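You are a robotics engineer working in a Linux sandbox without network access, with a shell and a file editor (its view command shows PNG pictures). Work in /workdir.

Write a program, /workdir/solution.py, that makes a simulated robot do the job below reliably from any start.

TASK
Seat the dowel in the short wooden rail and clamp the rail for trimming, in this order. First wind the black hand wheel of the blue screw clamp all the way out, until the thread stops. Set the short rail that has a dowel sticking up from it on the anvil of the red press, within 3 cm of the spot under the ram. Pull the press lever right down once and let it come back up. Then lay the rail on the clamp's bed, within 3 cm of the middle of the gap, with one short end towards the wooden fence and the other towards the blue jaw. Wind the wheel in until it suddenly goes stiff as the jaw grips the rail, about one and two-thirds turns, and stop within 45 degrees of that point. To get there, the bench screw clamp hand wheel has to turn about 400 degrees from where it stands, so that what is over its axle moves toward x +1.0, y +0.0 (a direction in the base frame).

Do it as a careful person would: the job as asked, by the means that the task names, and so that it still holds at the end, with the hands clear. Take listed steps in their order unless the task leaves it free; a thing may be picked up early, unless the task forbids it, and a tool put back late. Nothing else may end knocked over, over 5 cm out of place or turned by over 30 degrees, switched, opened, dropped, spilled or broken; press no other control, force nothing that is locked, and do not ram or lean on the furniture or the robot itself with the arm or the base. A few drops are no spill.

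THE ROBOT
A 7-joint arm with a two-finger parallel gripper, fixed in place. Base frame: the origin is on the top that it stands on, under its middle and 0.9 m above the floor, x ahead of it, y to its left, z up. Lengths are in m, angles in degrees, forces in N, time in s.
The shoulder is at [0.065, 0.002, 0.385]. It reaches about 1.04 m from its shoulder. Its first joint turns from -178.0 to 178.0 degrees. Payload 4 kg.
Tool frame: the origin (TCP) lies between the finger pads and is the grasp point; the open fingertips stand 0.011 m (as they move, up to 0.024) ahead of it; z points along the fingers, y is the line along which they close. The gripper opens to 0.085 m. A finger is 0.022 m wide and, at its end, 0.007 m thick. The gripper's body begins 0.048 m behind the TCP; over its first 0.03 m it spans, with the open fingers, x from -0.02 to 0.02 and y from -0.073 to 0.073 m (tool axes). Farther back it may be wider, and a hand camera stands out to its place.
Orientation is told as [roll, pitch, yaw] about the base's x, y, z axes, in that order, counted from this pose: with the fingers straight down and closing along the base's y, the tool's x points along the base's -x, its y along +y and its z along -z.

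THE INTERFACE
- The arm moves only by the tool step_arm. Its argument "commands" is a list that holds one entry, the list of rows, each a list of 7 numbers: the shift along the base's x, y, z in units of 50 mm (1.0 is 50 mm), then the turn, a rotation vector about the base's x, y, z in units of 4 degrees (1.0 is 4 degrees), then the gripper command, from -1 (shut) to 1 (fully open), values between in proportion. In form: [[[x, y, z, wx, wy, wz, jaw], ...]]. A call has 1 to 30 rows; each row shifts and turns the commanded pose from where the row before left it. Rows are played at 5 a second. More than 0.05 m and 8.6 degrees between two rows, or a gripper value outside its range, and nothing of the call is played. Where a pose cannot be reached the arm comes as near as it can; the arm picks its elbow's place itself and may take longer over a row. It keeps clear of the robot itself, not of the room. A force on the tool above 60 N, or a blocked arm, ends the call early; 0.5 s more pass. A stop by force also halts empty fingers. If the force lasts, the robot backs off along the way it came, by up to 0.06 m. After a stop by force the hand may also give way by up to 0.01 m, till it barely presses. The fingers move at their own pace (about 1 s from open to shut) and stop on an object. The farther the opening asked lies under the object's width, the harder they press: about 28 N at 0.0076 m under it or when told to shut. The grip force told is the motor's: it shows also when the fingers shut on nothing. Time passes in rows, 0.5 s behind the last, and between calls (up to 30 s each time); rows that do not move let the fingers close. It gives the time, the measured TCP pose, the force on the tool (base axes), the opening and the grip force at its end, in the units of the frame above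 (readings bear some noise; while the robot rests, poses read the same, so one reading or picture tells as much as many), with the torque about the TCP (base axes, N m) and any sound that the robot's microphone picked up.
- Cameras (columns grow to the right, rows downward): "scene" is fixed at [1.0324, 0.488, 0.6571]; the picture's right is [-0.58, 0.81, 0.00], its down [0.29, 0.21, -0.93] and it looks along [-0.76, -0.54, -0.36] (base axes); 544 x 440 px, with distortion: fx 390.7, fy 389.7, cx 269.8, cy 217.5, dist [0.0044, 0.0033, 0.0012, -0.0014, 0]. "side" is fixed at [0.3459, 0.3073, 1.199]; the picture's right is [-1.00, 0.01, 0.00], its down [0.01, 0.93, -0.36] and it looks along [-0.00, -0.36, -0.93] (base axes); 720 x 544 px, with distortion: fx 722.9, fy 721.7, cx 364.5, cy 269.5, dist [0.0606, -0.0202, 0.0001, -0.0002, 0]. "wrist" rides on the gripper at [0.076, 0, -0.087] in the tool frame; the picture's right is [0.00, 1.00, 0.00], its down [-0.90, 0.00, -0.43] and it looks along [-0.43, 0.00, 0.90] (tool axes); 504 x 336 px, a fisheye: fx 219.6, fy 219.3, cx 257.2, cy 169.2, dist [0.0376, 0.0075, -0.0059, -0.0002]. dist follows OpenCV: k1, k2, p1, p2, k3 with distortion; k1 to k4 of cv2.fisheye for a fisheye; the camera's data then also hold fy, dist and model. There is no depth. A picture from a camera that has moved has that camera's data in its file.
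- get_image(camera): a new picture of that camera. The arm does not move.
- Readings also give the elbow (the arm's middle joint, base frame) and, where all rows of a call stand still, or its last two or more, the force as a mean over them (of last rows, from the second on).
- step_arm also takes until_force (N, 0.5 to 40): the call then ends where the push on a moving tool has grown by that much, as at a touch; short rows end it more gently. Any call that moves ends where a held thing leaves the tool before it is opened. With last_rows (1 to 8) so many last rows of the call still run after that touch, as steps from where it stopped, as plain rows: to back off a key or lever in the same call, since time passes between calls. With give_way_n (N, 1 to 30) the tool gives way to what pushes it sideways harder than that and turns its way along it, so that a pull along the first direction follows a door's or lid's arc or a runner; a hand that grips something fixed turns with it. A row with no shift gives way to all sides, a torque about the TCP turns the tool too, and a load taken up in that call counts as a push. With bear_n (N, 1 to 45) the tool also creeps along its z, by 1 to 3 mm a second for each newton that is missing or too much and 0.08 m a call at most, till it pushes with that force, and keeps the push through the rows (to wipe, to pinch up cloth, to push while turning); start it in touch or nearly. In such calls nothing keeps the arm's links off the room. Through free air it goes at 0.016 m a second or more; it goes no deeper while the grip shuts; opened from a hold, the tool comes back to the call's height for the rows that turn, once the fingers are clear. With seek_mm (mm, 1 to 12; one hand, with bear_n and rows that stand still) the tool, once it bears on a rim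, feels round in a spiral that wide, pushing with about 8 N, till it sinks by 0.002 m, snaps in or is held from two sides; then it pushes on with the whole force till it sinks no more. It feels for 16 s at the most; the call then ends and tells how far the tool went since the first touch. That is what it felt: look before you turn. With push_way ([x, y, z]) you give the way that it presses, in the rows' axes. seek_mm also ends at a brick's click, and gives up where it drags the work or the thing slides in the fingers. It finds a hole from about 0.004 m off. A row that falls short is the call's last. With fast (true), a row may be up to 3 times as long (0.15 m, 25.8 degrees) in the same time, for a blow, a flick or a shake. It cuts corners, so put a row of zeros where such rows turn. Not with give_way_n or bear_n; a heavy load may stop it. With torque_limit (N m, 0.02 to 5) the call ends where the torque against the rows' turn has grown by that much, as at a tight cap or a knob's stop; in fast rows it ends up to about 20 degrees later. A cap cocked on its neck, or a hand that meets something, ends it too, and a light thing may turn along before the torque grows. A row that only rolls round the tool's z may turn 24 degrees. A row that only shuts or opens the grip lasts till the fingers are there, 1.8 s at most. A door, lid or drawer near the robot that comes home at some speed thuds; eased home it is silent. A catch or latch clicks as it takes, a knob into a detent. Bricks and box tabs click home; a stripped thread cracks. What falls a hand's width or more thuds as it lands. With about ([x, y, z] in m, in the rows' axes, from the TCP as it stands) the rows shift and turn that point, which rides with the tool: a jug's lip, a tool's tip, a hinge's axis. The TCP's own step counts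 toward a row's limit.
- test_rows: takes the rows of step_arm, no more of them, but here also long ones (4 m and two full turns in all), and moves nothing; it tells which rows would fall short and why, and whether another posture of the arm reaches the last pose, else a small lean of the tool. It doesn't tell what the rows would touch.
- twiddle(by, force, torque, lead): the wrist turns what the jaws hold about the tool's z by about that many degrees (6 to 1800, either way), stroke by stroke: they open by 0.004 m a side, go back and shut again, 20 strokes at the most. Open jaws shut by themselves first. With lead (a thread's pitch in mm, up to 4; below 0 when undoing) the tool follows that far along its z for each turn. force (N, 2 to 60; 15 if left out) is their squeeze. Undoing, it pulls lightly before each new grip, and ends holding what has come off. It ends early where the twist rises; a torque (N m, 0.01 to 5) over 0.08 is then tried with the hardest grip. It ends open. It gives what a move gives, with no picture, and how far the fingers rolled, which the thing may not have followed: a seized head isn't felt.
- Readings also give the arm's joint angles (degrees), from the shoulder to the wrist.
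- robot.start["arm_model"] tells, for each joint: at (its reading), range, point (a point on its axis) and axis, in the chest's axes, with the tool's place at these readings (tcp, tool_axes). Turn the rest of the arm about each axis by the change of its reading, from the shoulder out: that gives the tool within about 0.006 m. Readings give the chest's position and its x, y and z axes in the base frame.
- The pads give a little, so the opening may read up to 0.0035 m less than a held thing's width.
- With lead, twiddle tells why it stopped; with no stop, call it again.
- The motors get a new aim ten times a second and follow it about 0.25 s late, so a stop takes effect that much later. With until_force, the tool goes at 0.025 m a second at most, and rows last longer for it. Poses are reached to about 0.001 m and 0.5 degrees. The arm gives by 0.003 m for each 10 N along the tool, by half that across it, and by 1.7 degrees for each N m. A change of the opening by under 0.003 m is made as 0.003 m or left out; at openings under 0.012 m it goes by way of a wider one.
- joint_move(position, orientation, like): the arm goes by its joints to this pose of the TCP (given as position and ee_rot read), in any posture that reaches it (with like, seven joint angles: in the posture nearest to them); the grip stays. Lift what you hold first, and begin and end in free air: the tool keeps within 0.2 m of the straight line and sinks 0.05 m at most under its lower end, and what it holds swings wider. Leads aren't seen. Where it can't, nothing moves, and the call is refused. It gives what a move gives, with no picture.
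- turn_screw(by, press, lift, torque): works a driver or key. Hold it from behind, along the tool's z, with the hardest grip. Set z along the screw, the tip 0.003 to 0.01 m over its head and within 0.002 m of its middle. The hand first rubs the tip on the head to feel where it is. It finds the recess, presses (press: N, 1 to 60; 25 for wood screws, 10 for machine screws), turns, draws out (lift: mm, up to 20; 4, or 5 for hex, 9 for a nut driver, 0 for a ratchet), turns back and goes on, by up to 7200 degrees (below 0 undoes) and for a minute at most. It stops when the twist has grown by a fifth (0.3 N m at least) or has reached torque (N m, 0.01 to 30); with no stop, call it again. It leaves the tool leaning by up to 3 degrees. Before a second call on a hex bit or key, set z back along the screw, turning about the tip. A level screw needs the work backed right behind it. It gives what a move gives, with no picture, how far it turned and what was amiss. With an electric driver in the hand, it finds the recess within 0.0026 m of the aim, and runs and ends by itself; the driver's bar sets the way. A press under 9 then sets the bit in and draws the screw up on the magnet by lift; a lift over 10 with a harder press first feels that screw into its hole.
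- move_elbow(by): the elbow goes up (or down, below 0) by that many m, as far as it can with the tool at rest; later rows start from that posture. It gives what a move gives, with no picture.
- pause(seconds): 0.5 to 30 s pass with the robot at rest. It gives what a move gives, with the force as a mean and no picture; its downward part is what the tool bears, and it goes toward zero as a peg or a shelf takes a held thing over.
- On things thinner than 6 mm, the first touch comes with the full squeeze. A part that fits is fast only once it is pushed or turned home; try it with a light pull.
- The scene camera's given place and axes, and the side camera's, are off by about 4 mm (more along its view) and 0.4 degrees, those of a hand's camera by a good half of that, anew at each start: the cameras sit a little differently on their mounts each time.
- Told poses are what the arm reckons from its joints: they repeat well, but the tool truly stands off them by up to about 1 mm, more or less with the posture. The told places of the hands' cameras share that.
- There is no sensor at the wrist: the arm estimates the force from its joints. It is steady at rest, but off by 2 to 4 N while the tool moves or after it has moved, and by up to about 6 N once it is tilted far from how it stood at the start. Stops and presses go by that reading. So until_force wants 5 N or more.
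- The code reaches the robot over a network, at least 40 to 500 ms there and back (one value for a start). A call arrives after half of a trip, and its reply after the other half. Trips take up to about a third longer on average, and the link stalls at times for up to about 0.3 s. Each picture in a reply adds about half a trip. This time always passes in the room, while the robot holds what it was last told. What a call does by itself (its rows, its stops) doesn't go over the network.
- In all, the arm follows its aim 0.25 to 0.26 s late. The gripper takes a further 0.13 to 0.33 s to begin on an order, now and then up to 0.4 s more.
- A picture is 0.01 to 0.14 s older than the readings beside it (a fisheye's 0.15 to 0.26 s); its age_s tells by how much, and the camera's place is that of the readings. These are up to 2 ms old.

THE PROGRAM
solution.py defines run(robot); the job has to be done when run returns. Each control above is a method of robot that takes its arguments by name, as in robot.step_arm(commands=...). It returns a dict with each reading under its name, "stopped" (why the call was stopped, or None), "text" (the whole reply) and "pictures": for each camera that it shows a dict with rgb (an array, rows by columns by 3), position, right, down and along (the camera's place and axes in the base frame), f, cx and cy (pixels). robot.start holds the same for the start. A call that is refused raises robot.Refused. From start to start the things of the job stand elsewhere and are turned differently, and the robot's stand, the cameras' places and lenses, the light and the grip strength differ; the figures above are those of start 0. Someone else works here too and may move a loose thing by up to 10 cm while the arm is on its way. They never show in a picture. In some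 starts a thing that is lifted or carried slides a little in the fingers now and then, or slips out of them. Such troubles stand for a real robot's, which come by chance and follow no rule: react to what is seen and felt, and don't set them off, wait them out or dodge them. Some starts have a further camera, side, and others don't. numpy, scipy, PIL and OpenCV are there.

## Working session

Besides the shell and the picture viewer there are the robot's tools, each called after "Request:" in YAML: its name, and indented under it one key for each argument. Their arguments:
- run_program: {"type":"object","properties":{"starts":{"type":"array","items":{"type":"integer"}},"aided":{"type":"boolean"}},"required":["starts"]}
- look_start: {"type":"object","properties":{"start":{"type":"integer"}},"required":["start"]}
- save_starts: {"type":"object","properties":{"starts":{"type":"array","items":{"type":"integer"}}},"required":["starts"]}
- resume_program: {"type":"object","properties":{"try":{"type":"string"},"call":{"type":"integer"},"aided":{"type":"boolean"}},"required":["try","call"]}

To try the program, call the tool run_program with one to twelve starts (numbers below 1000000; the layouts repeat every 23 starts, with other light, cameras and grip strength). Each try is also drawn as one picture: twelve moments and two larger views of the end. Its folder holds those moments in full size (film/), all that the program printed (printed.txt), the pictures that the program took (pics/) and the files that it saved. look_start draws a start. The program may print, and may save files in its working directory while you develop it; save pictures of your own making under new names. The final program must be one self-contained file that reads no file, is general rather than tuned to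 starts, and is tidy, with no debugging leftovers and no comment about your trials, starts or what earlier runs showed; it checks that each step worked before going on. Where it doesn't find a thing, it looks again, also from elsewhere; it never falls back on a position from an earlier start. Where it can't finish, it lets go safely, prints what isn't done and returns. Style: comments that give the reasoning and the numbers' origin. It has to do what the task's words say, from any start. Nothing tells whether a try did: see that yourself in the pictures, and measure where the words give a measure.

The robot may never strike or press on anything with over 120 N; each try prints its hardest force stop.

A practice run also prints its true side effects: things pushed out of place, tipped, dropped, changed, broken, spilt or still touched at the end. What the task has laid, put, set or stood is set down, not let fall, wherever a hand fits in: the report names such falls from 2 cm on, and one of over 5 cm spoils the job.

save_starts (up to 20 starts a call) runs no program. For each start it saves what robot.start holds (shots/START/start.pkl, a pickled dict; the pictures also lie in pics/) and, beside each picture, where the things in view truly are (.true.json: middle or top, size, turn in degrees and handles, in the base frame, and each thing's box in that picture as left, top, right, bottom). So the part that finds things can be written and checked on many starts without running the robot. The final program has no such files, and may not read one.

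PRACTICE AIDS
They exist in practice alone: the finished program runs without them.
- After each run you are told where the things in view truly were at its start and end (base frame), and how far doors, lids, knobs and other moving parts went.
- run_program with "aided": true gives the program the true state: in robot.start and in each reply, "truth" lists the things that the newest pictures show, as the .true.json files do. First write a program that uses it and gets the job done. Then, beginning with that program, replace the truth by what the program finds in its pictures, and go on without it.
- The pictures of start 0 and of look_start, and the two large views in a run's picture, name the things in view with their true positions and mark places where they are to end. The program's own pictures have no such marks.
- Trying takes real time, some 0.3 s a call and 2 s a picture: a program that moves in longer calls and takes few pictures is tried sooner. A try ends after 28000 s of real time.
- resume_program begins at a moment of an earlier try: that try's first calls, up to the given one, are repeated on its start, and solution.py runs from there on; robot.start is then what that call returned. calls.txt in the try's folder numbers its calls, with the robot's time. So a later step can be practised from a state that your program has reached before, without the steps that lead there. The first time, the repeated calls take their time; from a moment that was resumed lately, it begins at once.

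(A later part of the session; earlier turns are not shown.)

Request:
run_program:
  starts: [46000,46001,46002,46003,46004,46005,46006,46007,46008,46009,46010,46011]

```text
start 46000: the program ran to its end; ended at 380 s after 206 calls; force stops 0; side effects: none; picture: runs/025_start46000/film.png
truly, at the start (base frame, m): bench screw clamp hand wheel middle [0.297, 0.142, 0.04], turned to 400.0 degrees (shut 0.0, open 1800.0); rail with a started dowel middle [0.474, -0.128, 0.015], turned 90.0 degrees; press anvil top [0.6, -0.12, 0.03], turned 180.0 degrees; dowel press lever middle [0.551, -0.165, 0.348], turned to -0.0 degrees (shut 0.0, open 100.0); clamp bed top [0.3, -0.165, 0.018], turned 180.0 degrees; dowel press ram middle [0.6, -0.12, 0.22], slid to -0.0 (shut 0.0, open 0.056)
truly, at the end (base frame, m): bench screw clamp hand wheel middle [0.301, 0.138, 0.045], turned to 605.0 degrees (shut 0.0, open 1800.0); rail with a started dowel middle [0.308, -0.165, 0.033], turned 90.0 degrees; press anvil top [0.6, -0.12, 0.03], turned 180.0 degrees; dowel press lever middle [0.551, -0.165, 0.348], turned to -0.0 degrees (shut 0.0, open 100.0); clamp bed top [0.3, -0.165, 0.018], turned 180.0 degrees; beech dowel middle [0.308, -0.165, 0.039], slid to 0.016 (shut 0.0, open 0.016); bench screw clamp jaw middle [0.3, -0.053, 0.039], slid to 0.0134 (shut 0.0, open 0.04); pine block with wet glue on its edge middle [0.3, -0.4, 0.019], turned 0.0 degrees; dowel press ram middle [0.6, -0.12, 0.22], slid to 0.0 (shut 0.0, open 0.056); plain pine block middle [0.3, -0.5, 0.019], turned 0.0 degrees
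truly, parts that move: bench screw clamp hand wheel turns from 0 (shut) to 1800 (open) degrees: 400 at the start, -0 to 605 on the way, 605 at the end; dowel press lever turns from 0 (shut) to 100 (open) degrees: -0 at the start, -0 to 79.7 on the way, -0 at the end; dowel press ram slides from 0 (shut) to 56 (open) mm: -0 at the start, -0 to 44.6 on the way, 0 at the end; beech dowel slides from 0 (shut) to 16 (open) mm: 0 at the start, 0 to 16 on the way, 16 at the end; bench screw clamp jaw slides from 0 (shut) to 40 (open) mm: 8.9 at the start, 0 to 13.4 on the way, 13.4 at the end
The wheel is wound out to its stop.
The rail lies under the ram.
The dowel is pressed home and the lever is back up.
The rail lies in the clamp's gap.
The rail is clamped; the wheel went stiff after 605 degrees.
Done.

start 46001: the program ran to its end; ended at 375 s after 208 calls; force stops 0; side effects: none; picture: runs/025_start46001/film.png
truly, at the start (base frame, m): bench screw clamp hand wheel middle [0.297, 0.142, 0.04], turned to 400.0 degrees (shut 0.0, open 1800.0); rail with a started dowel middle [0.56, 0.045, 0.015], turned 90.0 degrees; press anvil top [0.6, -0.12, 0.03], turned 180.0 degrees; dowel press lever middle [0.551, -0.165, 0.348], turned to -0.0 degrees (shut 0.0, open 100.0); clamp bed top [0.3, -0.165, 0.018], turned 180.0 degrees
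truly, at the end (base frame, m): bench screw clamp hand wheel middle [0.301, 0.138, 0.045], turned to 604.4 degrees (shut 0.0, open 1800.0); rail with a started dowel middle [0.308, -0.165, 0.033], turned 90.0 degrees; press anvil top [0.6, -0.12, 0.03], turned 180.0 degrees; dowel press lever middle [0.551, -0.165, 0.348], turned to -0.0 degrees (shut 0.0, open 100.0); clamp bed top [0.3, -0.165, 0.018], turned 180.0 degrees; beech dowel middle [0.308, -0.165, 0.039], slid to 0.016 (shut 0.0, open 0.016); bench screw clamp jaw middle [0.3, -0.053, 0.039], slid to 0.0134 (shut 0.0, open 0.04); pine block with wet glue on its edge middle [0.3, -0.4, 0.019], turned 0.0 degrees; dowel press ram middle [0.6, -0.12, 0.22], slid to 0.0 (shut 0.0, open 0.056); plain pine block middle [0.3, -0.5, 0.019], turned 0.0 degrees; lag screw middle [0.164, -0.485, 0.369], turned 177.0 degrees
truly, parts that move: bench screw clamp hand wheel turns from 0 (shut) to 1800 (open) degrees: 400 at the start, 0 to 604.4 on the way, 604.4 at the end; dowel press lever turns from 0 (shut) to 100 (open) degrees: -0 at the start, -0 to 79.7 on the way, -0 at the end; dowel press ram slides from 0 (shut) to 56 (open) mm: -0 at the start, -0 to 44.6 on the way, 0 at the end; beech dowel slides from 0 (shut) to 16 (open) mm: 0 at the start, 0 to 16 on the way, 16 at the end; bench screw clamp jaw slides from 0 (shut) to 40 (open) mm: 8.9 at the start, 0 to 13.4 on the way, 13.4 at the end
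The wheel is wound out to its stop.
The rail lies under the ram.
The dowel is pressed home and the lever is back up.
The rail has slipped out of the fingers.
The rail lies in the clamp's gap.
The rail is clamped; the wheel went stiff after 602 degrees.
Done.

start 46002: the program ran to its end; ended at 472 s after 236 calls; force stops 0; side effects: none; picture: runs/025_start46002/film.png
truly, at the start (base frame, m): bench screw clamp hand wheel middle [0.11, 0.311, 0.04], turned to 400.0 degrees (shut 0.0, open 1800.0); rail with a started dowel middle [0.415, 0.217, 0.015], turned 135.0 degrees; press anvil top [0.509, 0.339, 0.03], turned -135.0 degrees; dowel press lever middle [0.506, 0.272, 0.348], turned to -0.0 degrees (shut 0.0, open 100.0); clamp bed top [0.329, 0.095, 0.018], turned -135.0 degrees; tile levelling wedge middle [0.454, -0.225, 0.516], turned -138.0 degrees; mending plate middle [0.46, -0.227, 0.436], turned -136.0 degrees; mending plate middle [0.434, -0.249, 0.436], turned -136.0 degrees; second left screw drawer middle [0.467, -0.261, 0.525], slid to 0.0 (shut 0.0, open 0.125); top left screw drawer middle [0.467, -0.261, 0.598], slid to 0.0 (shut 0.0, open 0.125); third left screw drawer middle [0.467, -0.261, 0.452], slid to 0.0 (shut 0.0, open 0.125); brass cabinet knob middle [0.375, -0.288, 0.521], turned -117.0 degrees; lag screw middle [0.458, -0.227, 0.369], turned -138.0 degrees; magnetic catch middle [0.364, -0.29, 0.441], turned -136.0 degrees; lag screw middle [0.433, -0.252, 0.369], turned -133.0 degrees; bottom left screw drawer middle [0.467, -0.261, 0.379], slid to 0.0 (shut 0.0, open 0.125)
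truly, at the end (base frame, m): bench screw clamp hand wheel middle [0.116, 0.311, 0.045], turned to 603.4 degrees (shut 0.0, open 1800.0); rail with a started dowel middle [0.335, 0.102, 0.033], turned 135.0 degrees; press anvil top [0.509, 0.339, 0.03], turned -135.0 degrees; dowel press lever middle [0.506, 0.272, 0.348], turned to -0.0 degrees (shut 0.0, open 100.0); clamp bed top [0.329, 0.095, 0.018], turned -135.0 degrees; beech dowel middle [0.335, 0.102, 0.039], slid to 0.016 (shut 0.0, open 0.016); bench screw clamp jaw middle [0.249, 0.175, 0.039], slid to 0.0134 (shut 0.0, open 0.04); pine block with wet glue on its edge middle [0.495, -0.071, 0.019], turned 45.0 degrees; dowel press ram middle [0.509, 0.339, 0.22], slid to 0.0 (shut 0.0, open 0.056); plain pine block middle [0.566, -0.142, 0.019], turned 45.0 degrees; lag screw middle [0.458, -0.227, 0.369], turned -138.0 degrees; lag screw middle [0.433, -0.252, 0.369], turned -133.0 degrees
truly, parts that move: bench screw clamp hand wheel turns from 0 (shut) to 1800 (open) degrees: 400 at the start, -0 to 603.7 on the way, 603.4 at the end; dowel press lever turns from 0 (shut) to 100 (open) degrees: -0 at the start, -0 to 79.6 on the way, -0 at the end; second left screw drawer slides from 0 (shut) to 125 (open) mm: 0 at the start, 0 to 0 on the way, 0 at the end; top left screw drawer slides from 0 (shut) to 125 (open) mm: 0 at the start, 0 to 0 on the way, 0 at the end; third left screw drawer slides from 0 (shut) to 125 (open) mm: 0 at the start, 0 to 0 on the way, 0 at the end; bottom left screw drawer slides from 0 (shut) to 125 (open) mm: 0 at the start, 0 to 0 on the way, 0 at the end; dowel press ram slides from 0 (shut) to 56 (open) mm: -0 at the start, -0 to 44.6 on the way, 0 at the end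; beech dowel slides from 0 (shut) to 16 (open) mm: 0 at the start, 0 to 16 on the way, 16 at the end
The wheel is wound out to its stop.
The rail lies under the ram.
The dowel is pressed home and the lever is back up.
The rail lies in the clamp's gap.
The rail is clamped; the wheel went stiff after 599 degrees.
Done.

start 46003: the program ran to its end; ended at 395 s after 214 calls; force stops 0; side effects: none; picture: runs/025_start46003/film.png
truly, at the start (base frame, m): bench screw clamp hand wheel middle [0.11, 0.311, 0.04], turned to 400.0 degrees (shut 0.0, open 1800.0); rail with a started dowel middle [0.371, 0.383, 0.015], turned 135.0 degrees; press anvil top [0.509, 0.339, 0.03], turned -135.0 degrees; dowel press lever middle [0.506, 0.272, 0.348], turned to -0.0 degrees (shut 0.0, open 100.0); clamp bed top [0.329, 0.095, 0.018], turned -135.0 degrees
truly, at the end (base frame, m): bench screw clamp hand wheel middle [0.116, 0.311, 0.045], turned to 603.2 degrees (shut 0.0, open 1800.0); rail with a started dowel middle [0.335, 0.102, 0.033], turned 135.0 degrees; press anvil top [0.509, 0.339, 0.03], turned -135.0 degrees; dowel press lever middle [0.506, 0.272, 0.348], turned to -0.0 degrees (shut 0.0, open 100.0); clamp bed top [0.329, 0.095, 0.018], turned -135.0 degrees; beech dowel middle [0.335, 0.102, 0.039], slid to 0.016 (shut 0.0, open 0.016); bench screw clamp jaw middle [0.249, 0.175, 0.039], slid to 0.0134 (shut 0.0, open 0.04); pine block with wet glue on its edge middle [0.495, -0.071, 0.019], turned 45.0 degrees; dowel press ram middle [0.509, 0.339, 0.22], slid to 0.0 (shut 0.0, open 0.056); plain pine block middle [0.566, -0.142, 0.019], turned 45.0 degrees
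truly, parts that move: bench screw clamp hand wheel turns from 0 (shut) to 1800 (open) degrees: 400 at the start, -0 to 603.6 on the way, 603.2 at the end; dowel press lever turns from 0 (shut) to 100 (open) degrees: -0 at the start, -0 to 79.6 on the way, -0 at the end; dowel press ram slides from 0 (shut) to 56 (open) mm: -0 at the start, -0 to 44.6 on the way, 0 at the end; beech dowel slides from 0 (shut) to 16 (open) mm: 0 at the start, 0 to 16 on the way, 16 at the end; bench screw clamp jaw slides from 0 (shut) to 40 (open) mm: 8.9 at the start, 0 to 13.4 on the way, 13.4 at the end
The wheel is wound out to its stop.
The rail lies under the ram.
The dowel is pressed home and the lever is back up.
The rail lies in the clamp's gap.
The rail is clamped; the wheel went stiff after 600 degrees.
Done.

start 46004: the program ran to its end; ended at 398 s after 234 calls; force stops 0; side effects: none; picture: runs/025_start46004/film.png
truly, at the start (base frame, m): bench screw clamp hand wheel middle [0.11, 0.311, 0.04], turned to 400.0 degrees (shut 0.0, open 1800.0); rail with a started dowel middle [0.51, 0.534, 0.015], turned 135.0 degrees; press anvil top [0.509, 0.339, 0.03], turned -135.0 degrees; dowel press lever middle [0.506, 0.272, 0.348], turned to -0.0 degrees (shut 0.0, open 100.0); clamp bed top [0.329, 0.095, 0.018], turned -135.0 degrees; dowel press ram middle [0.509, 0.339, 0.22], slid to -0.0 (shut 0.0, open 0.056)
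truly, at the end (base frame, m): bench screw clamp hand wheel middle [0.116, 0.311, 0.045], turned to 602.8 degrees (shut 0.0, open 1800.0); rail with a started dowel middle [0.337, 0.103, 0.033], turned 135.0 degrees; press anvil top [0.509, 0.339, 0.03], turned -135.0 degrees; dowel press lever middle [0.506, 0.272, 0.348], turned to -0.0 degrees (shut 0.0, open 100.0); clamp bed top [0.329, 0.095, 0.018], turned -135.0 degrees; beech dowel middle [0.337, 0.103, 0.039], slid to 0.016 (shut 0.0, open 0.016); bench screw clamp jaw middle [0.249, 0.175, 0.039], slid to 0.0134 (shut 0.0, open 0.04); pine block with wet glue on its edge middle [0.495, -0.071, 0.019], turned 45.0 degrees; dowel press ram middle [0.509, 0.339, 0.22], slid to 0.0 (shut 0.0, open 0.056); plain pine block middle [0.566, -0.141, 0.019], turned 45.0 degrees; lag screw middle [0.458, -0.227, 0.369], turned -138.0 degrees; lag screw middle [0.433, -0.252, 0.369], turned -133.0 degrees
truly, parts that move: bench screw clamp hand wheel turns from 0 (shut) to 1800 (open) degrees: 400 at the start, -0 to 602.9 on the way, 602.8 at the end; dowel press lever turns from 0 (shut) to 100 (open) degrees: -0 at the start, -0 to 79.6 on the way, -0 at the end; dowel press ram slides from 0 (shut) to 56 (open) mm: -0 at the start, -0 to 44.6 on the way, 0 at the end; beech dowel slides from 0 (shut) to 16 (open) mm: 0 at the start, 0 to 16 on the way, 16 at the end; bench screw clamp jaw slides from 0 (shut) to 40 (open) mm: 8.9 at the start, 0 to 13.4 on the way, 13.4 at the end; disc sander stop key slides from 0 (shut) to 4 (open) mm: -0 at the start, -0 to -0 on the way, -0 at the end; disc sander start key slides from 0 (shut) to 4 (open) mm: -0 at the start, -0 to -0 on the way, -0 at the end
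The wheel is wound out to its stop.
The rail has slipped out of the fingers.
The rail lies under the ram.
The dowel is pressed home and the lever is back up.
The rail lies in the clamp's gap.
The rail is clamped; the wheel went stiff after 603 degrees.
Done.

start 46005: the program ran to its end; ended at 450 s after 258 calls; force stops 0; side effects: none; picture: runs/025_start46005/film.png
truly, at the start (base frame, m): bench screw clamp hand wheel middle [0.11, 0.311, 0.04], turned to 400.0 degrees (shut 0.0, open 1800.0); rail with a started dowel middle [0.568, 0.488, 0.015], turned 135.0 degrees; press anvil top [0.509, 0.339, 0.03], turned -135.0 degrees; dowel press lever middle [0.506, 0.272, 0.348], turned to -0.0 degrees (shut 0.0, open 100.0); clamp bed top [0.329, 0.095, 0.018], turned -135.0 degrees; dowel press ram middle [0.509, 0.339, 0.22], slid to -0.0 (shut 0.0, open 0.056)
truly, at the end (base frame, m): bench screw clamp hand wheel middle [0.116, 0.311, 0.045], turned to 603.4 degrees (shut 0.0, open 1800.0); rail with a started dowel middle [0.336, 0.102, 0.033], turned 135.0 degrees; press anvil top [0.509, 0.339, 0.03], turned -135.0 degrees; dowel press lever middle [0.506, 0.272, 0.348], turned to -0.0 degrees (shut 0.0, open 100.0); clamp bed top [0.329, 0.095, 0.018], turned -135.0 degrees; bench screw clamp jaw middle [0.249, 0.175, 0.039], slid to 0.0134 (shut 0.0, open 0.04); beech dowel middle [0.336, 0.102, 0.039], slid to 0.016 (shut 0.0, open 0.016); dowel press ram middle [0.509, 0.339, 0.22], slid to 0.0 (shut 0.0, open 0.056); pine block with wet glue on its edge middle [0.495, -0.071, 0.019], turned 45.0 degrees
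truly, parts that move: bench screw clamp hand wheel turns from 0 (shut) to 1800 (open) degrees: 400 at the start, 0 to 603.4 on the way, 603.4 at the end; dowel press lever turns from 0 (shut) to 100 (open) degrees: -0 at the start, -0 to 79.7 on the way, -0 at the end; dowel press ram slides from 0 (shut) to 56 (open) mm: -0 at the start, -0 to 44.6 on the way, 0 at the end; beech dowel slides from 0 (shut) to 16 (open) mm: 0 at the start, 0 to 16 on the way, 16 at the end; bench screw clamp jaw slides from 0 (shut) to 40 (open) mm: 8.9 at the start, 0 to 13.4 on the way, 13.4 at the end; disc sander abrasive disc turns from 0 (shut) to 360 (open) degrees: 0 at the start, 0 to 0 on the way, 0 at the end; disc sander stop key slides from 0 (shut) to 4 (open) mm: -0 at the start, -0 to -0 on the way, -0 at the end; disc sander start key slides from 0 (shut) to 4 (open) mm: -0 at the start, -0 to -0 on the way, -0 at the end
The wheel is wound out to its stop.
The rail has slipped out of the fingers.
The rail lies under the ram.
The dowel is pressed home and the lever is back up.
The hand touched something.
The rail lies in the clamp's gap.
The rail is clamped; the wheel went stiff after 603 degrees.
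Done.

start 46006: the program ran to its end; ended at 383 s after 223 calls; force stops 0; side effects: none; picture: runs/025_start46006/film.png
truly, at the start (base frame, m): bench screw clamp hand wheel middle [0.11, 0.311, 0.04], turned to 400.0 degrees (shut 0.0, open 1800.0); rail with a started dowel middle [0.41, 0.263, 0.015], turned 135.0 degrees; press anvil top [0.509, 0.339, 0.03], turned -135.0 degrees; dowel press lever middle [0.506, 0.272, 0.348], turned to -0.0 degrees (shut 0.0, open 100.0); clamp bed top [0.329, 0.095, 0.018], turned -135.0 degrees; dowel press ram middle [0.509, 0.339, 0.22], slid to -0.0 (shut 0.0, open 0.056)
truly, at the end (base frame, m): bench screw clamp hand wheel middle [0.116, 0.311, 0.045], turned to 602.3 degrees (shut 0.0, open 1800.0); rail with a started dowel middle [0.336, 0.103, 0.033], turned 135.0 degrees; press anvil top [0.509, 0.339, 0.03], turned -135.0 degrees; dowel press lever middle [0.506, 0.272, 0.348], turned to -0.0 degrees (shut 0.0, open 100.0); clamp bed top [0.329, 0.095, 0.018], turned -135.0 degrees; beech dowel middle [0.336, 0.103, 0.039], slid to 0.016 (shut 0.0, open 0.016); bench screw clamp jaw middle [0.249, 0.175, 0.039], slid to 0.0134 (shut 0.0, open 0.04); pine block with wet glue on its edge middle [0.495, -0.071, 0.019], turned 45.0 degrees; dowel press ram middle [0.509, 0.339, 0.22], slid to 0.0 (shut 0.0, open 0.056); plain pine block middle [0.566, -0.142, 0.019], turned 45.0 degrees
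truly, parts that move: bench screw clamp hand wheel turns from 0 (shut) to 1800 (open) degrees: 400 at the start, -0 to 602.6 on the way, 602.3 at the end; dowel press lever turns from 0 (shut) to 100 (open) degrees: -0 at the start, -0 to 79.7 on the way, -0 at the end; dowel press ram slides from 0 (shut) to 56 (open) mm: -0 at the start, -0 to 44.6 on the way, 0 at the end; beech dowel slides from 0 (shut) to 16 (open) mm: 0 at the start, 0 to 16 on the way, 16 at the end; bench screw clamp jaw slides from 0 (shut) to 40 (open) mm: 8.9 at the start, 0 to 13.4 on the way, 13.4 at the end
The wheel is wound out to its stop.
The rail lies under the ram.
The dowel is pressed home and the lever is back up.
The rail lies in the clamp's gap.
The rail is clamped; the wheel went stiff after 602 degrees.
Done.

start 46007: the program ran to its end; ended at 440 s after 212 calls; force stops 0; side effects: none; picture: runs/025_start46007/film.png
truly, at the start (base frame, m): bench screw clamp hand wheel middle [0.297, 0.142, 0.04], turned to 400.0 degrees (shut 0.0, open 1800.0); rail with a started dowel middle [0.636, 0.009, 0.015], turned 90.0 degrees; press anvil top [0.6, -0.12, 0.03], turned 180.0 degrees; dowel press lever middle [0.551, -0.165, 0.348], turned to -0.0 degrees (shut 0.0, open 100.0); clamp bed top [0.3, -0.165, 0.018], turned 180.0 degrees; mending plate middle [0.164, -0.485, 0.436], turned 179.0 degrees; mending plate middle [0.131, -0.483, 0.436], turned 179.0 degrees; second left screw drawer middle [0.146, -0.515, 0.525], slid to 0.0 (shut 0.0, open 0.125); top left screw drawer middle [0.146, -0.515, 0.598], slid to 0.0 (shut 0.0, open 0.125); third left screw drawer middle [0.146, -0.515, 0.452], slid to 0.0 (shut 0.0, open 0.125);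 lag screw middle [0.164, -0.485, 0.369], turned 177.0 degrees; lag screw middle [0.128, -0.485, 0.369], turned -178.0 degrees; bottom left screw drawer middle [0.146, -0.515, 0.379], slid to 0.0 (shut 0.0, open 0.125); hex nut middle [0.068, -0.464, 0.367], turned -169.0 degrees; second second screw drawer middle [0.049, -0.515, 0.525], slid to 0.0 (shut 0.0, open 0.125); third second screw drawer middle [0.049, -0.515, 0.452], slid to 0.0 (shut 0.0, open 0.125)
truly, at the end (base frame, m): bench screw clamp hand wheel middle [0.302, 0.138, 0.045], turned to 603.4 degrees (shut 0.0, open 1800.0); rail with a started dowel middle [0.308, -0.165, 0.033], turned 90.0 degrees; press anvil top [0.6, -0.12, 0.03], turned 180.0 degrees; dowel press lever middle [0.551, -0.165, 0.348], turned to -0.0 degrees (shut 0.0, open 100.0); clamp bed top [0.3, -0.165, 0.018], turned 180.0 degrees; beech dowel middle [0.308, -0.165, 0.039], slid to 0.016 (shut 0.0, open 0.016); bench screw clamp jaw middle [0.3, -0.053, 0.039], slid to 0.0134 (shut 0.0, open 0.04); pine block with wet glue on its edge middle [0.3, -0.4, 0.019], turned 0.0 degrees; dowel press ram middle [0.6, -0.12, 0.22], slid to 0.0 (shut 0.0, open 0.056); plain pine block middle [0.3, -0.5, 0.019], turned 0.0 degrees
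truly, parts that move: bench screw clamp hand wheel turns from 0 (shut) to 1800 (open) degrees: 400 at the start, -0 to 603.4 on the way, 603.4 at the end; dowel press lever turns from 0 (shut) to 100 (open) degrees: -0 at the start, -0 to 79.7 on the way, -0 at the end; second left screw drawer slides from 0 (shut) to 125 (open) mm: 0 at the start, 0 to 0 on the way, 0 at the end; top left screw drawer slides from 0 (shut) to 125 (open) mm: 0 at the start, 0 to 0 on the way, 0 at the end; third left screw drawer slides from 0 (shut) to 125 (open) mm: 0 at the start, 0 to 0 on the way, 0 at the end; bottom left screw drawer slides from 0 (shut) to 125 (open) mm: 0 at the start, 0 to 0 on the way, 0 at the end; second second screw drawer slides from 0 (shut) to 125 (open) mm: 0 at the start, 0 to 0 on the way, 0 at the end; third second screw drawer slides from 0 (shut) to 125 (open) mm: 0 at the start, 0 to 0 on the way, 0 at the end
The wheel is wound out to its stop.
The rail lies under the ram.
The dowel is pressed home and the lever is back up.
The rail lies in the clamp's gap.
The rail is clamped; the wheel went stiff after 599 degrees.
Done.

start 46008: the program ran to its end; ended at 425 s after 245 calls; force stops 0; side effects: none; picture: runs/025_start46008/film.png
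truly, at the start (base frame, m): bench screw clamp hand wheel middle [0.297, 0.142, 0.04], turned to 400.0 degrees (shut 0.0, open 1800.0); rail with a started dowel middle [0.392, 0.068, 0.015], turned 90.0 degrees; press anvil top [0.6, -0.12, 0.03], turned 180.0 degrees; dowel press lever middle [0.551, -0.165, 0.348], turned to -0.0 degrees (shut 0.0, open 100.0); clamp bed top [0.3, -0.165, 0.018], turned 180.0 degrees; dowel press ram middle [0.6, -0.12, 0.22], slid to -0.0 (shut 0.0, open 0.056)
truly, at the end (base frame, m): bench screw clamp hand wheel middle [0.301, 0.138, 0.045], turned to 603.8 degrees (shut 0.0, open 1800.0); rail with a started dowel middle [0.309, -0.165, 0.033], turned 90.0 degrees; press anvil top [0.6, -0.12, 0.03], turned 180.0 degrees; dowel press lever middle [0.551, -0.165, 0.348], turned to -0.0 degrees (shut 0.0, open 100.0); clamp bed top [0.3, -0.165, 0.018], turned 180.0 degrees; beech dowel middle [0.309, -0.165, 0.039], slid to 0.016 (shut 0.0, open 0.016); bench screw clamp jaw middle [0.3, -0.053, 0.039], slid to 0.0134 (shut 0.0, open 0.04); pine block with wet glue on its edge middle [0.3, -0.4, 0.019], turned 0.0 degrees; dowel press ram middle [0.6, -0.12, 0.22], slid to 0.0 (shut 0.0, open 0.056); plain pine block middle [0.3, -0.5, 0.019], turned 0.0 degrees; lag screw middle [0.164, -0.485, 0.369], turned 177.0 degrees; lag screw middle [0.128, -0.485, 0.369], turned -178.0 degrees
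truly, parts that move: bench screw clamp hand wheel turns from 0 (shut) to 1800 (open) degrees: 400 at the start, 0 to 603.8 on the way, 603.8 at the end; dowel press lever turns from 0 (shut) to 100 (open) degrees: -0 at the start, -0 to 79.7 on the way, -0 at the end; dowel press ram slides from 0 (shut) to 56 (open) mm: -0 at the start, -0 to 44.6 on the way, 0 at the end; beech dowel slides from 0 (shut) to 16 (open) mm: 0 at the start, 0 to 16 on the way, 16 at the end; bench screw clamp jaw slides from 0 (shut) to 40 (open) mm: 8.9 at the start, 0 to 13.4 on the way, 13.4 at the end
The wheel is wound out to its stop.
The rail lies under the ram.
The dowel is pressed home and the lever is back up.
The rail has slid in the fingers.
The rail lies in the clamp's gap.
The rail is clamped; the wheel went stiff after 601 degrees.
Done.

start 46009: the program ran to its end; ended at 364 s after 206 calls; force stops 0; side effects: none; picture: runs/025_start46009/film.png
truly, at the start (base frame, m): bench screw clamp hand wheel middle [0.311, -0.109, 0.04], turned to 400.0 degrees (shut 0.0, open 1800.0); rail with a started dowel middle [0.48, -0.449, 0.015], turned 45.0 degrees; press anvil top [0.34, -0.509, 0.03], turned 135.0 degrees; dowel press lever middle [0.273, -0.506, 0.348], turned to -0.0 degrees (shut 0.0, open 100.0); clamp bed top [0.096, -0.329, 0.018], turned 135.0 degrees; dowel press ram middle [0.34, -0.509, 0.22], slid to -0.0 (shut 0.0, open 0.056); tile levelling wedge middle [-0.225, -0.455, 0.516], turned 132.0 degrees
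truly, at the end (base frame, m): bench screw clamp hand wheel middle [0.311, -0.115, 0.045], turned to 603.7 degrees (shut 0.0, open 1800.0); rail with a started dowel middle [0.101, -0.334, 0.033], turned 45.0 degrees; press anvil top [0.34, -0.509, 0.03], turned 135.0 degrees; dowel press lever middle [0.273, -0.506, 0.348], turned to -0.0 degrees (shut 0.0, open 100.0); clamp bed top [0.096, -0.329, 0.018], turned 135.0 degrees; beech dowel middle [0.101, -0.334, 0.039], slid to 0.016 (shut 0.0, open 0.016); bench screw clamp jaw middle [0.175, -0.249, 0.039], slid to 0.0134 (shut 0.0, open 0.04); pine block with wet glue on its edge middle [-0.071, -0.495, 0.019], turned -45.0 degrees; dowel press ram middle [0.34, -0.509, 0.22], slid to 0.0 (shut 0.0, open 0.056); plain pine block middle [-0.141, -0.566, 0.019], turned -45.0 degrees
truly, parts that move: bench screw clamp hand wheel turns from 0 (shut) to 1800 (open) degrees: 400 at the start, -0 to 603.7 on the way, 603.7 at the end; dowel press lever turns from 0 (shut) to 100 (open) degrees: -0 at the start, -0 to 79.7 on the way, -0 at the end; dowel press ram slides from 0 (shut) to 56 (open) mm: -0 at the start, -0 to 44.6 on the way, 0 at the end; beech dowel slides from 0 (shut) to 16 (open) mm: 0 at the start, 0 to 16 on the way, 16 at the end; bench screw clamp jaw slides from 0 (shut) to 40 (open) mm: 8.9 at the start, 0 to 13.4 on the way, 13.4 at the end
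The wheel is wound out to its stop.
The rail lies under the ram.
The dowel is pressed home and the lever is back up.
The rail lies in the clamp's gap.
The rail is clamped; the wheel went stiff after 601 degrees.
Done.

start 46010: the program ran to its end; ended at 443 s after 261 calls; force stops 0; side effects: none; picture: runs/025_start46010/film.png
truly, at the start (base frame, m): bench screw clamp hand wheel middle [0.11, 0.311, 0.04], turned to 400.0 degrees (shut 0.0, open 1800.0); rail with a started dowel middle [0.596, 0.466, 0.015], turned 135.0 degrees; press anvil top [0.509, 0.339, 0.03], turned -135.0 degrees; dowel press lever middle [0.506, 0.272, 0.348], turned to -0.0 degrees (shut 0.0, open 100.0); clamp bed top [0.329, 0.095, 0.018], turned -135.0 degrees; tile levelling wedge middle [0.454, -0.225, 0.516], turned -138.0 degrees; mending plate middle [0.46, -0.227, 0.436], turned -136.0 degrees; mending plate middle [0.434, -0.249, 0.436], turned -136.0 degrees; second left screw drawer middle [0.467, -0.261, 0.525], slid to 0.0 (shut 0.0, open 0.125); top left screw drawer middle [0.467, -0.261, 0.598], slid to 0.0 (shut 0.0, open 0.125); third left screw drawer middle [0.467, -0.261, 0.452], slid to 0.0 (shut 0.0, open 0.125); lag screw middle [0.458, -0.227, 0.369], turned -138.0 degrees; magnetic catch middle [0.364, -0.29, 0.441], turned -136.0 degrees; lag screw middle [0.433, -0.252, 0.369], turned -133.0 degrees; bottom left screw drawer middle [0.467, -0.261, 0.379], slid to 0.0 (shut 0.0, open 0.125); hex nut middle [0.377, -0.28, 0.367], turned -124.0 degrees
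truly, at the end (base frame, m): bench screw clamp hand wheel middle [0.116, 0.311, 0.045], turned to 602.8 degrees (shut 0.0, open 1800.0); rail with a started dowel middle [0.336, 0.102, 0.033], turned 135.0 degrees; press anvil top [0.509, 0.339, 0.03], turned -135.0 degrees; dowel press lever middle [0.506, 0.272, 0.348], turned to -0.0 degrees (shut 0.0, open 100.0); clamp bed top [0.329, 0.095, 0.018], turned -135.0 degrees; beech dowel middle [0.336, 0.102, 0.039], slid to 0.016 (shut 0.0, open 0.016); bench screw clamp jaw middle [0.249, 0.175, 0.039], slid to 0.0134 (shut 0.0, open 0.04); pine block with wet glue on its edge middle [0.495, -0.071, 0.019], turned 45.0 degrees; dowel press ram middle [0.509, 0.339, 0.22], slid to 0.0 (shut 0.0, open 0.056); plain pine block middle [0.566, -0.142, 0.019], turned 45.0 degrees; lag screw middle [0.458, -0.227, 0.369], turned -138.0 degrees; lag screw middle [0.433, -0.252, 0.369], turned -133.0 degrees
truly, parts that move: bench screw clamp hand wheel turns from 0 (shut) to 1800 (open) degrees: 400 at the start, -0 to 603.3 on the way, 602.8 at the end; dowel press lever turns from 0 (shut) to 100 (open) degrees: -0 at the start, -0 to 79.7 on the way, -0 at the end; second left screw drawer slides from 0 (shut) to 125 (open) mm: 0 at the start, 0 to 0 on the way, 0 at the end; top left screw drawer slides from 0 (shut) to 125 (open) mm: 0 at the start, 0 to 0 on the way, 0 at the end; third left screw drawer slides from 0 (shut) to 125 (open) mm: 0 at the start, 0 to 0 on the way, 0 at the end; bottom left screw drawer slides from 0 (shut) to 125 (open) mm: 0 at the start, 0 to 0 on the way, 0 at the end; dowel press ram slides from 0 (shut) to 56 (open) mm: -0 at the start, -0 to 44.6 on the way, 0 at the end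; beech dowel slides from 0 (shut) to 16 (open) mm: 0 at the start, 0 to 16 on the way, 16 at the end
The wheel is wound out to its stop.
The rail has slipped out of the fingers.
The rail has slipped out of the fingers.
The rail lies under the ram.
The dowel is pressed home and the lever is back up.
The rail has slid in the fingers.
The rail lies in the clamp's gap.
The rail is clamped; the wheel went stiff after 601 degrees.
Done.

start 46011: the program ran to its end; ended at 484 s after 227 calls; force stops 0; side effects: none; picture: runs/025_start46011/film.png
truly, at the start (base frame, m): bench screw clamp hand wheel middle [0.11, 0.311, 0.04], turned to 400.0 degrees (shut 0.0, open 1800.0); rail with a started dowel middle [0.593, 0.459, 0.015], turned 135.0 degrees; press anvil top [0.509, 0.339, 0.03], turned -135.0 degrees; dowel press lever middle [0.506, 0.272, 0.348], turned to -0.0 degrees (shut 0.0, open 100.0); clamp bed top [0.329, 0.095, 0.018], turned -135.0 degrees
truly, at the end (base frame, m): bench screw clamp hand wheel middle [0.116, 0.311, 0.045], turned to 603.9 degrees (shut 0.0, open 1800.0); rail with a started dowel middle [0.336, 0.102, 0.033], turned 135.0 degrees; press anvil top [0.509, 0.339, 0.03], turned -135.0 degrees; dowel press lever middle [0.506, 0.272, 0.348], turned to -0.0 degrees (shut 0.0, open 100.0); clamp bed top [0.329, 0.095, 0.018], turned -135.0 degrees; beech dowel middle [0.336, 0.102, 0.039], slid to 0.016 (shut 0.0, open 0.016); bench screw clamp jaw middle [0.249, 0.175, 0.039], slid to 0.0134 (shut 0.0, open 0.04); pine block with wet glue on its edge middle [0.495, -0.071, 0.019], turned 45.0 degrees; dowel press ram middle [0.509, 0.339, 0.22], slid to 0.0 (shut 0.0, open 0.056); plain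 pine block middle [0.566, -0.142, 0.019], turned 45.0 degrees; lag screw middle [0.458, -0.227, 0.369], turned -138.0 degrees; lag screw middle [0.433, -0.252, 0.369], turned -133.0 degrees
truly, parts that move: bench screw clamp hand wheel turns from 0 (shut) to 1800 (open) degrees: 400 at the start, -0 to 603.9 on the way, 603.9 at the end; dowel press lever turns from 0 (shut) to 100 (open) degrees: -0 at the start, -0 to 79.6 on the way, -0 at the end; dowel press ram slides from 0 (shut) to 56 (open) mm: -0 at the start, -0 to 44.6 on the way, 0 at the end; beech dowel slides from 0 (shut) to 16 (open) mm: 0 at the start, 0 to 16 on the way, 16 at the end; bench screw clamp jaw slides from 0 (shut) to 40 (open) mm: 8.9 at the start, 0 to 13.4 on the way, 13.4 at the end; disc sander stop key slides from 0 (shut) to 4 (open) mm: -0 at the start, -0 to -0 on the way, -0 at the end; disc sander abrasive disc turns from 0 (shut) to 360 (open) degrees: 0 at the start, 0 to 0 on the way, 0 at the end; disc sander start key slides from 0 (shut) to 4 (open) mm: -0 at the start, -0 to -0 on the way, -0 at the end
The wheel is wound out to its stop.
The rail lies under the ram.
The dowel is pressed home and the lever is back up.
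The rail lies in the clamp's gap.
The rail is clamped; the wheel went stiff after 602 degrees.
Done.
```

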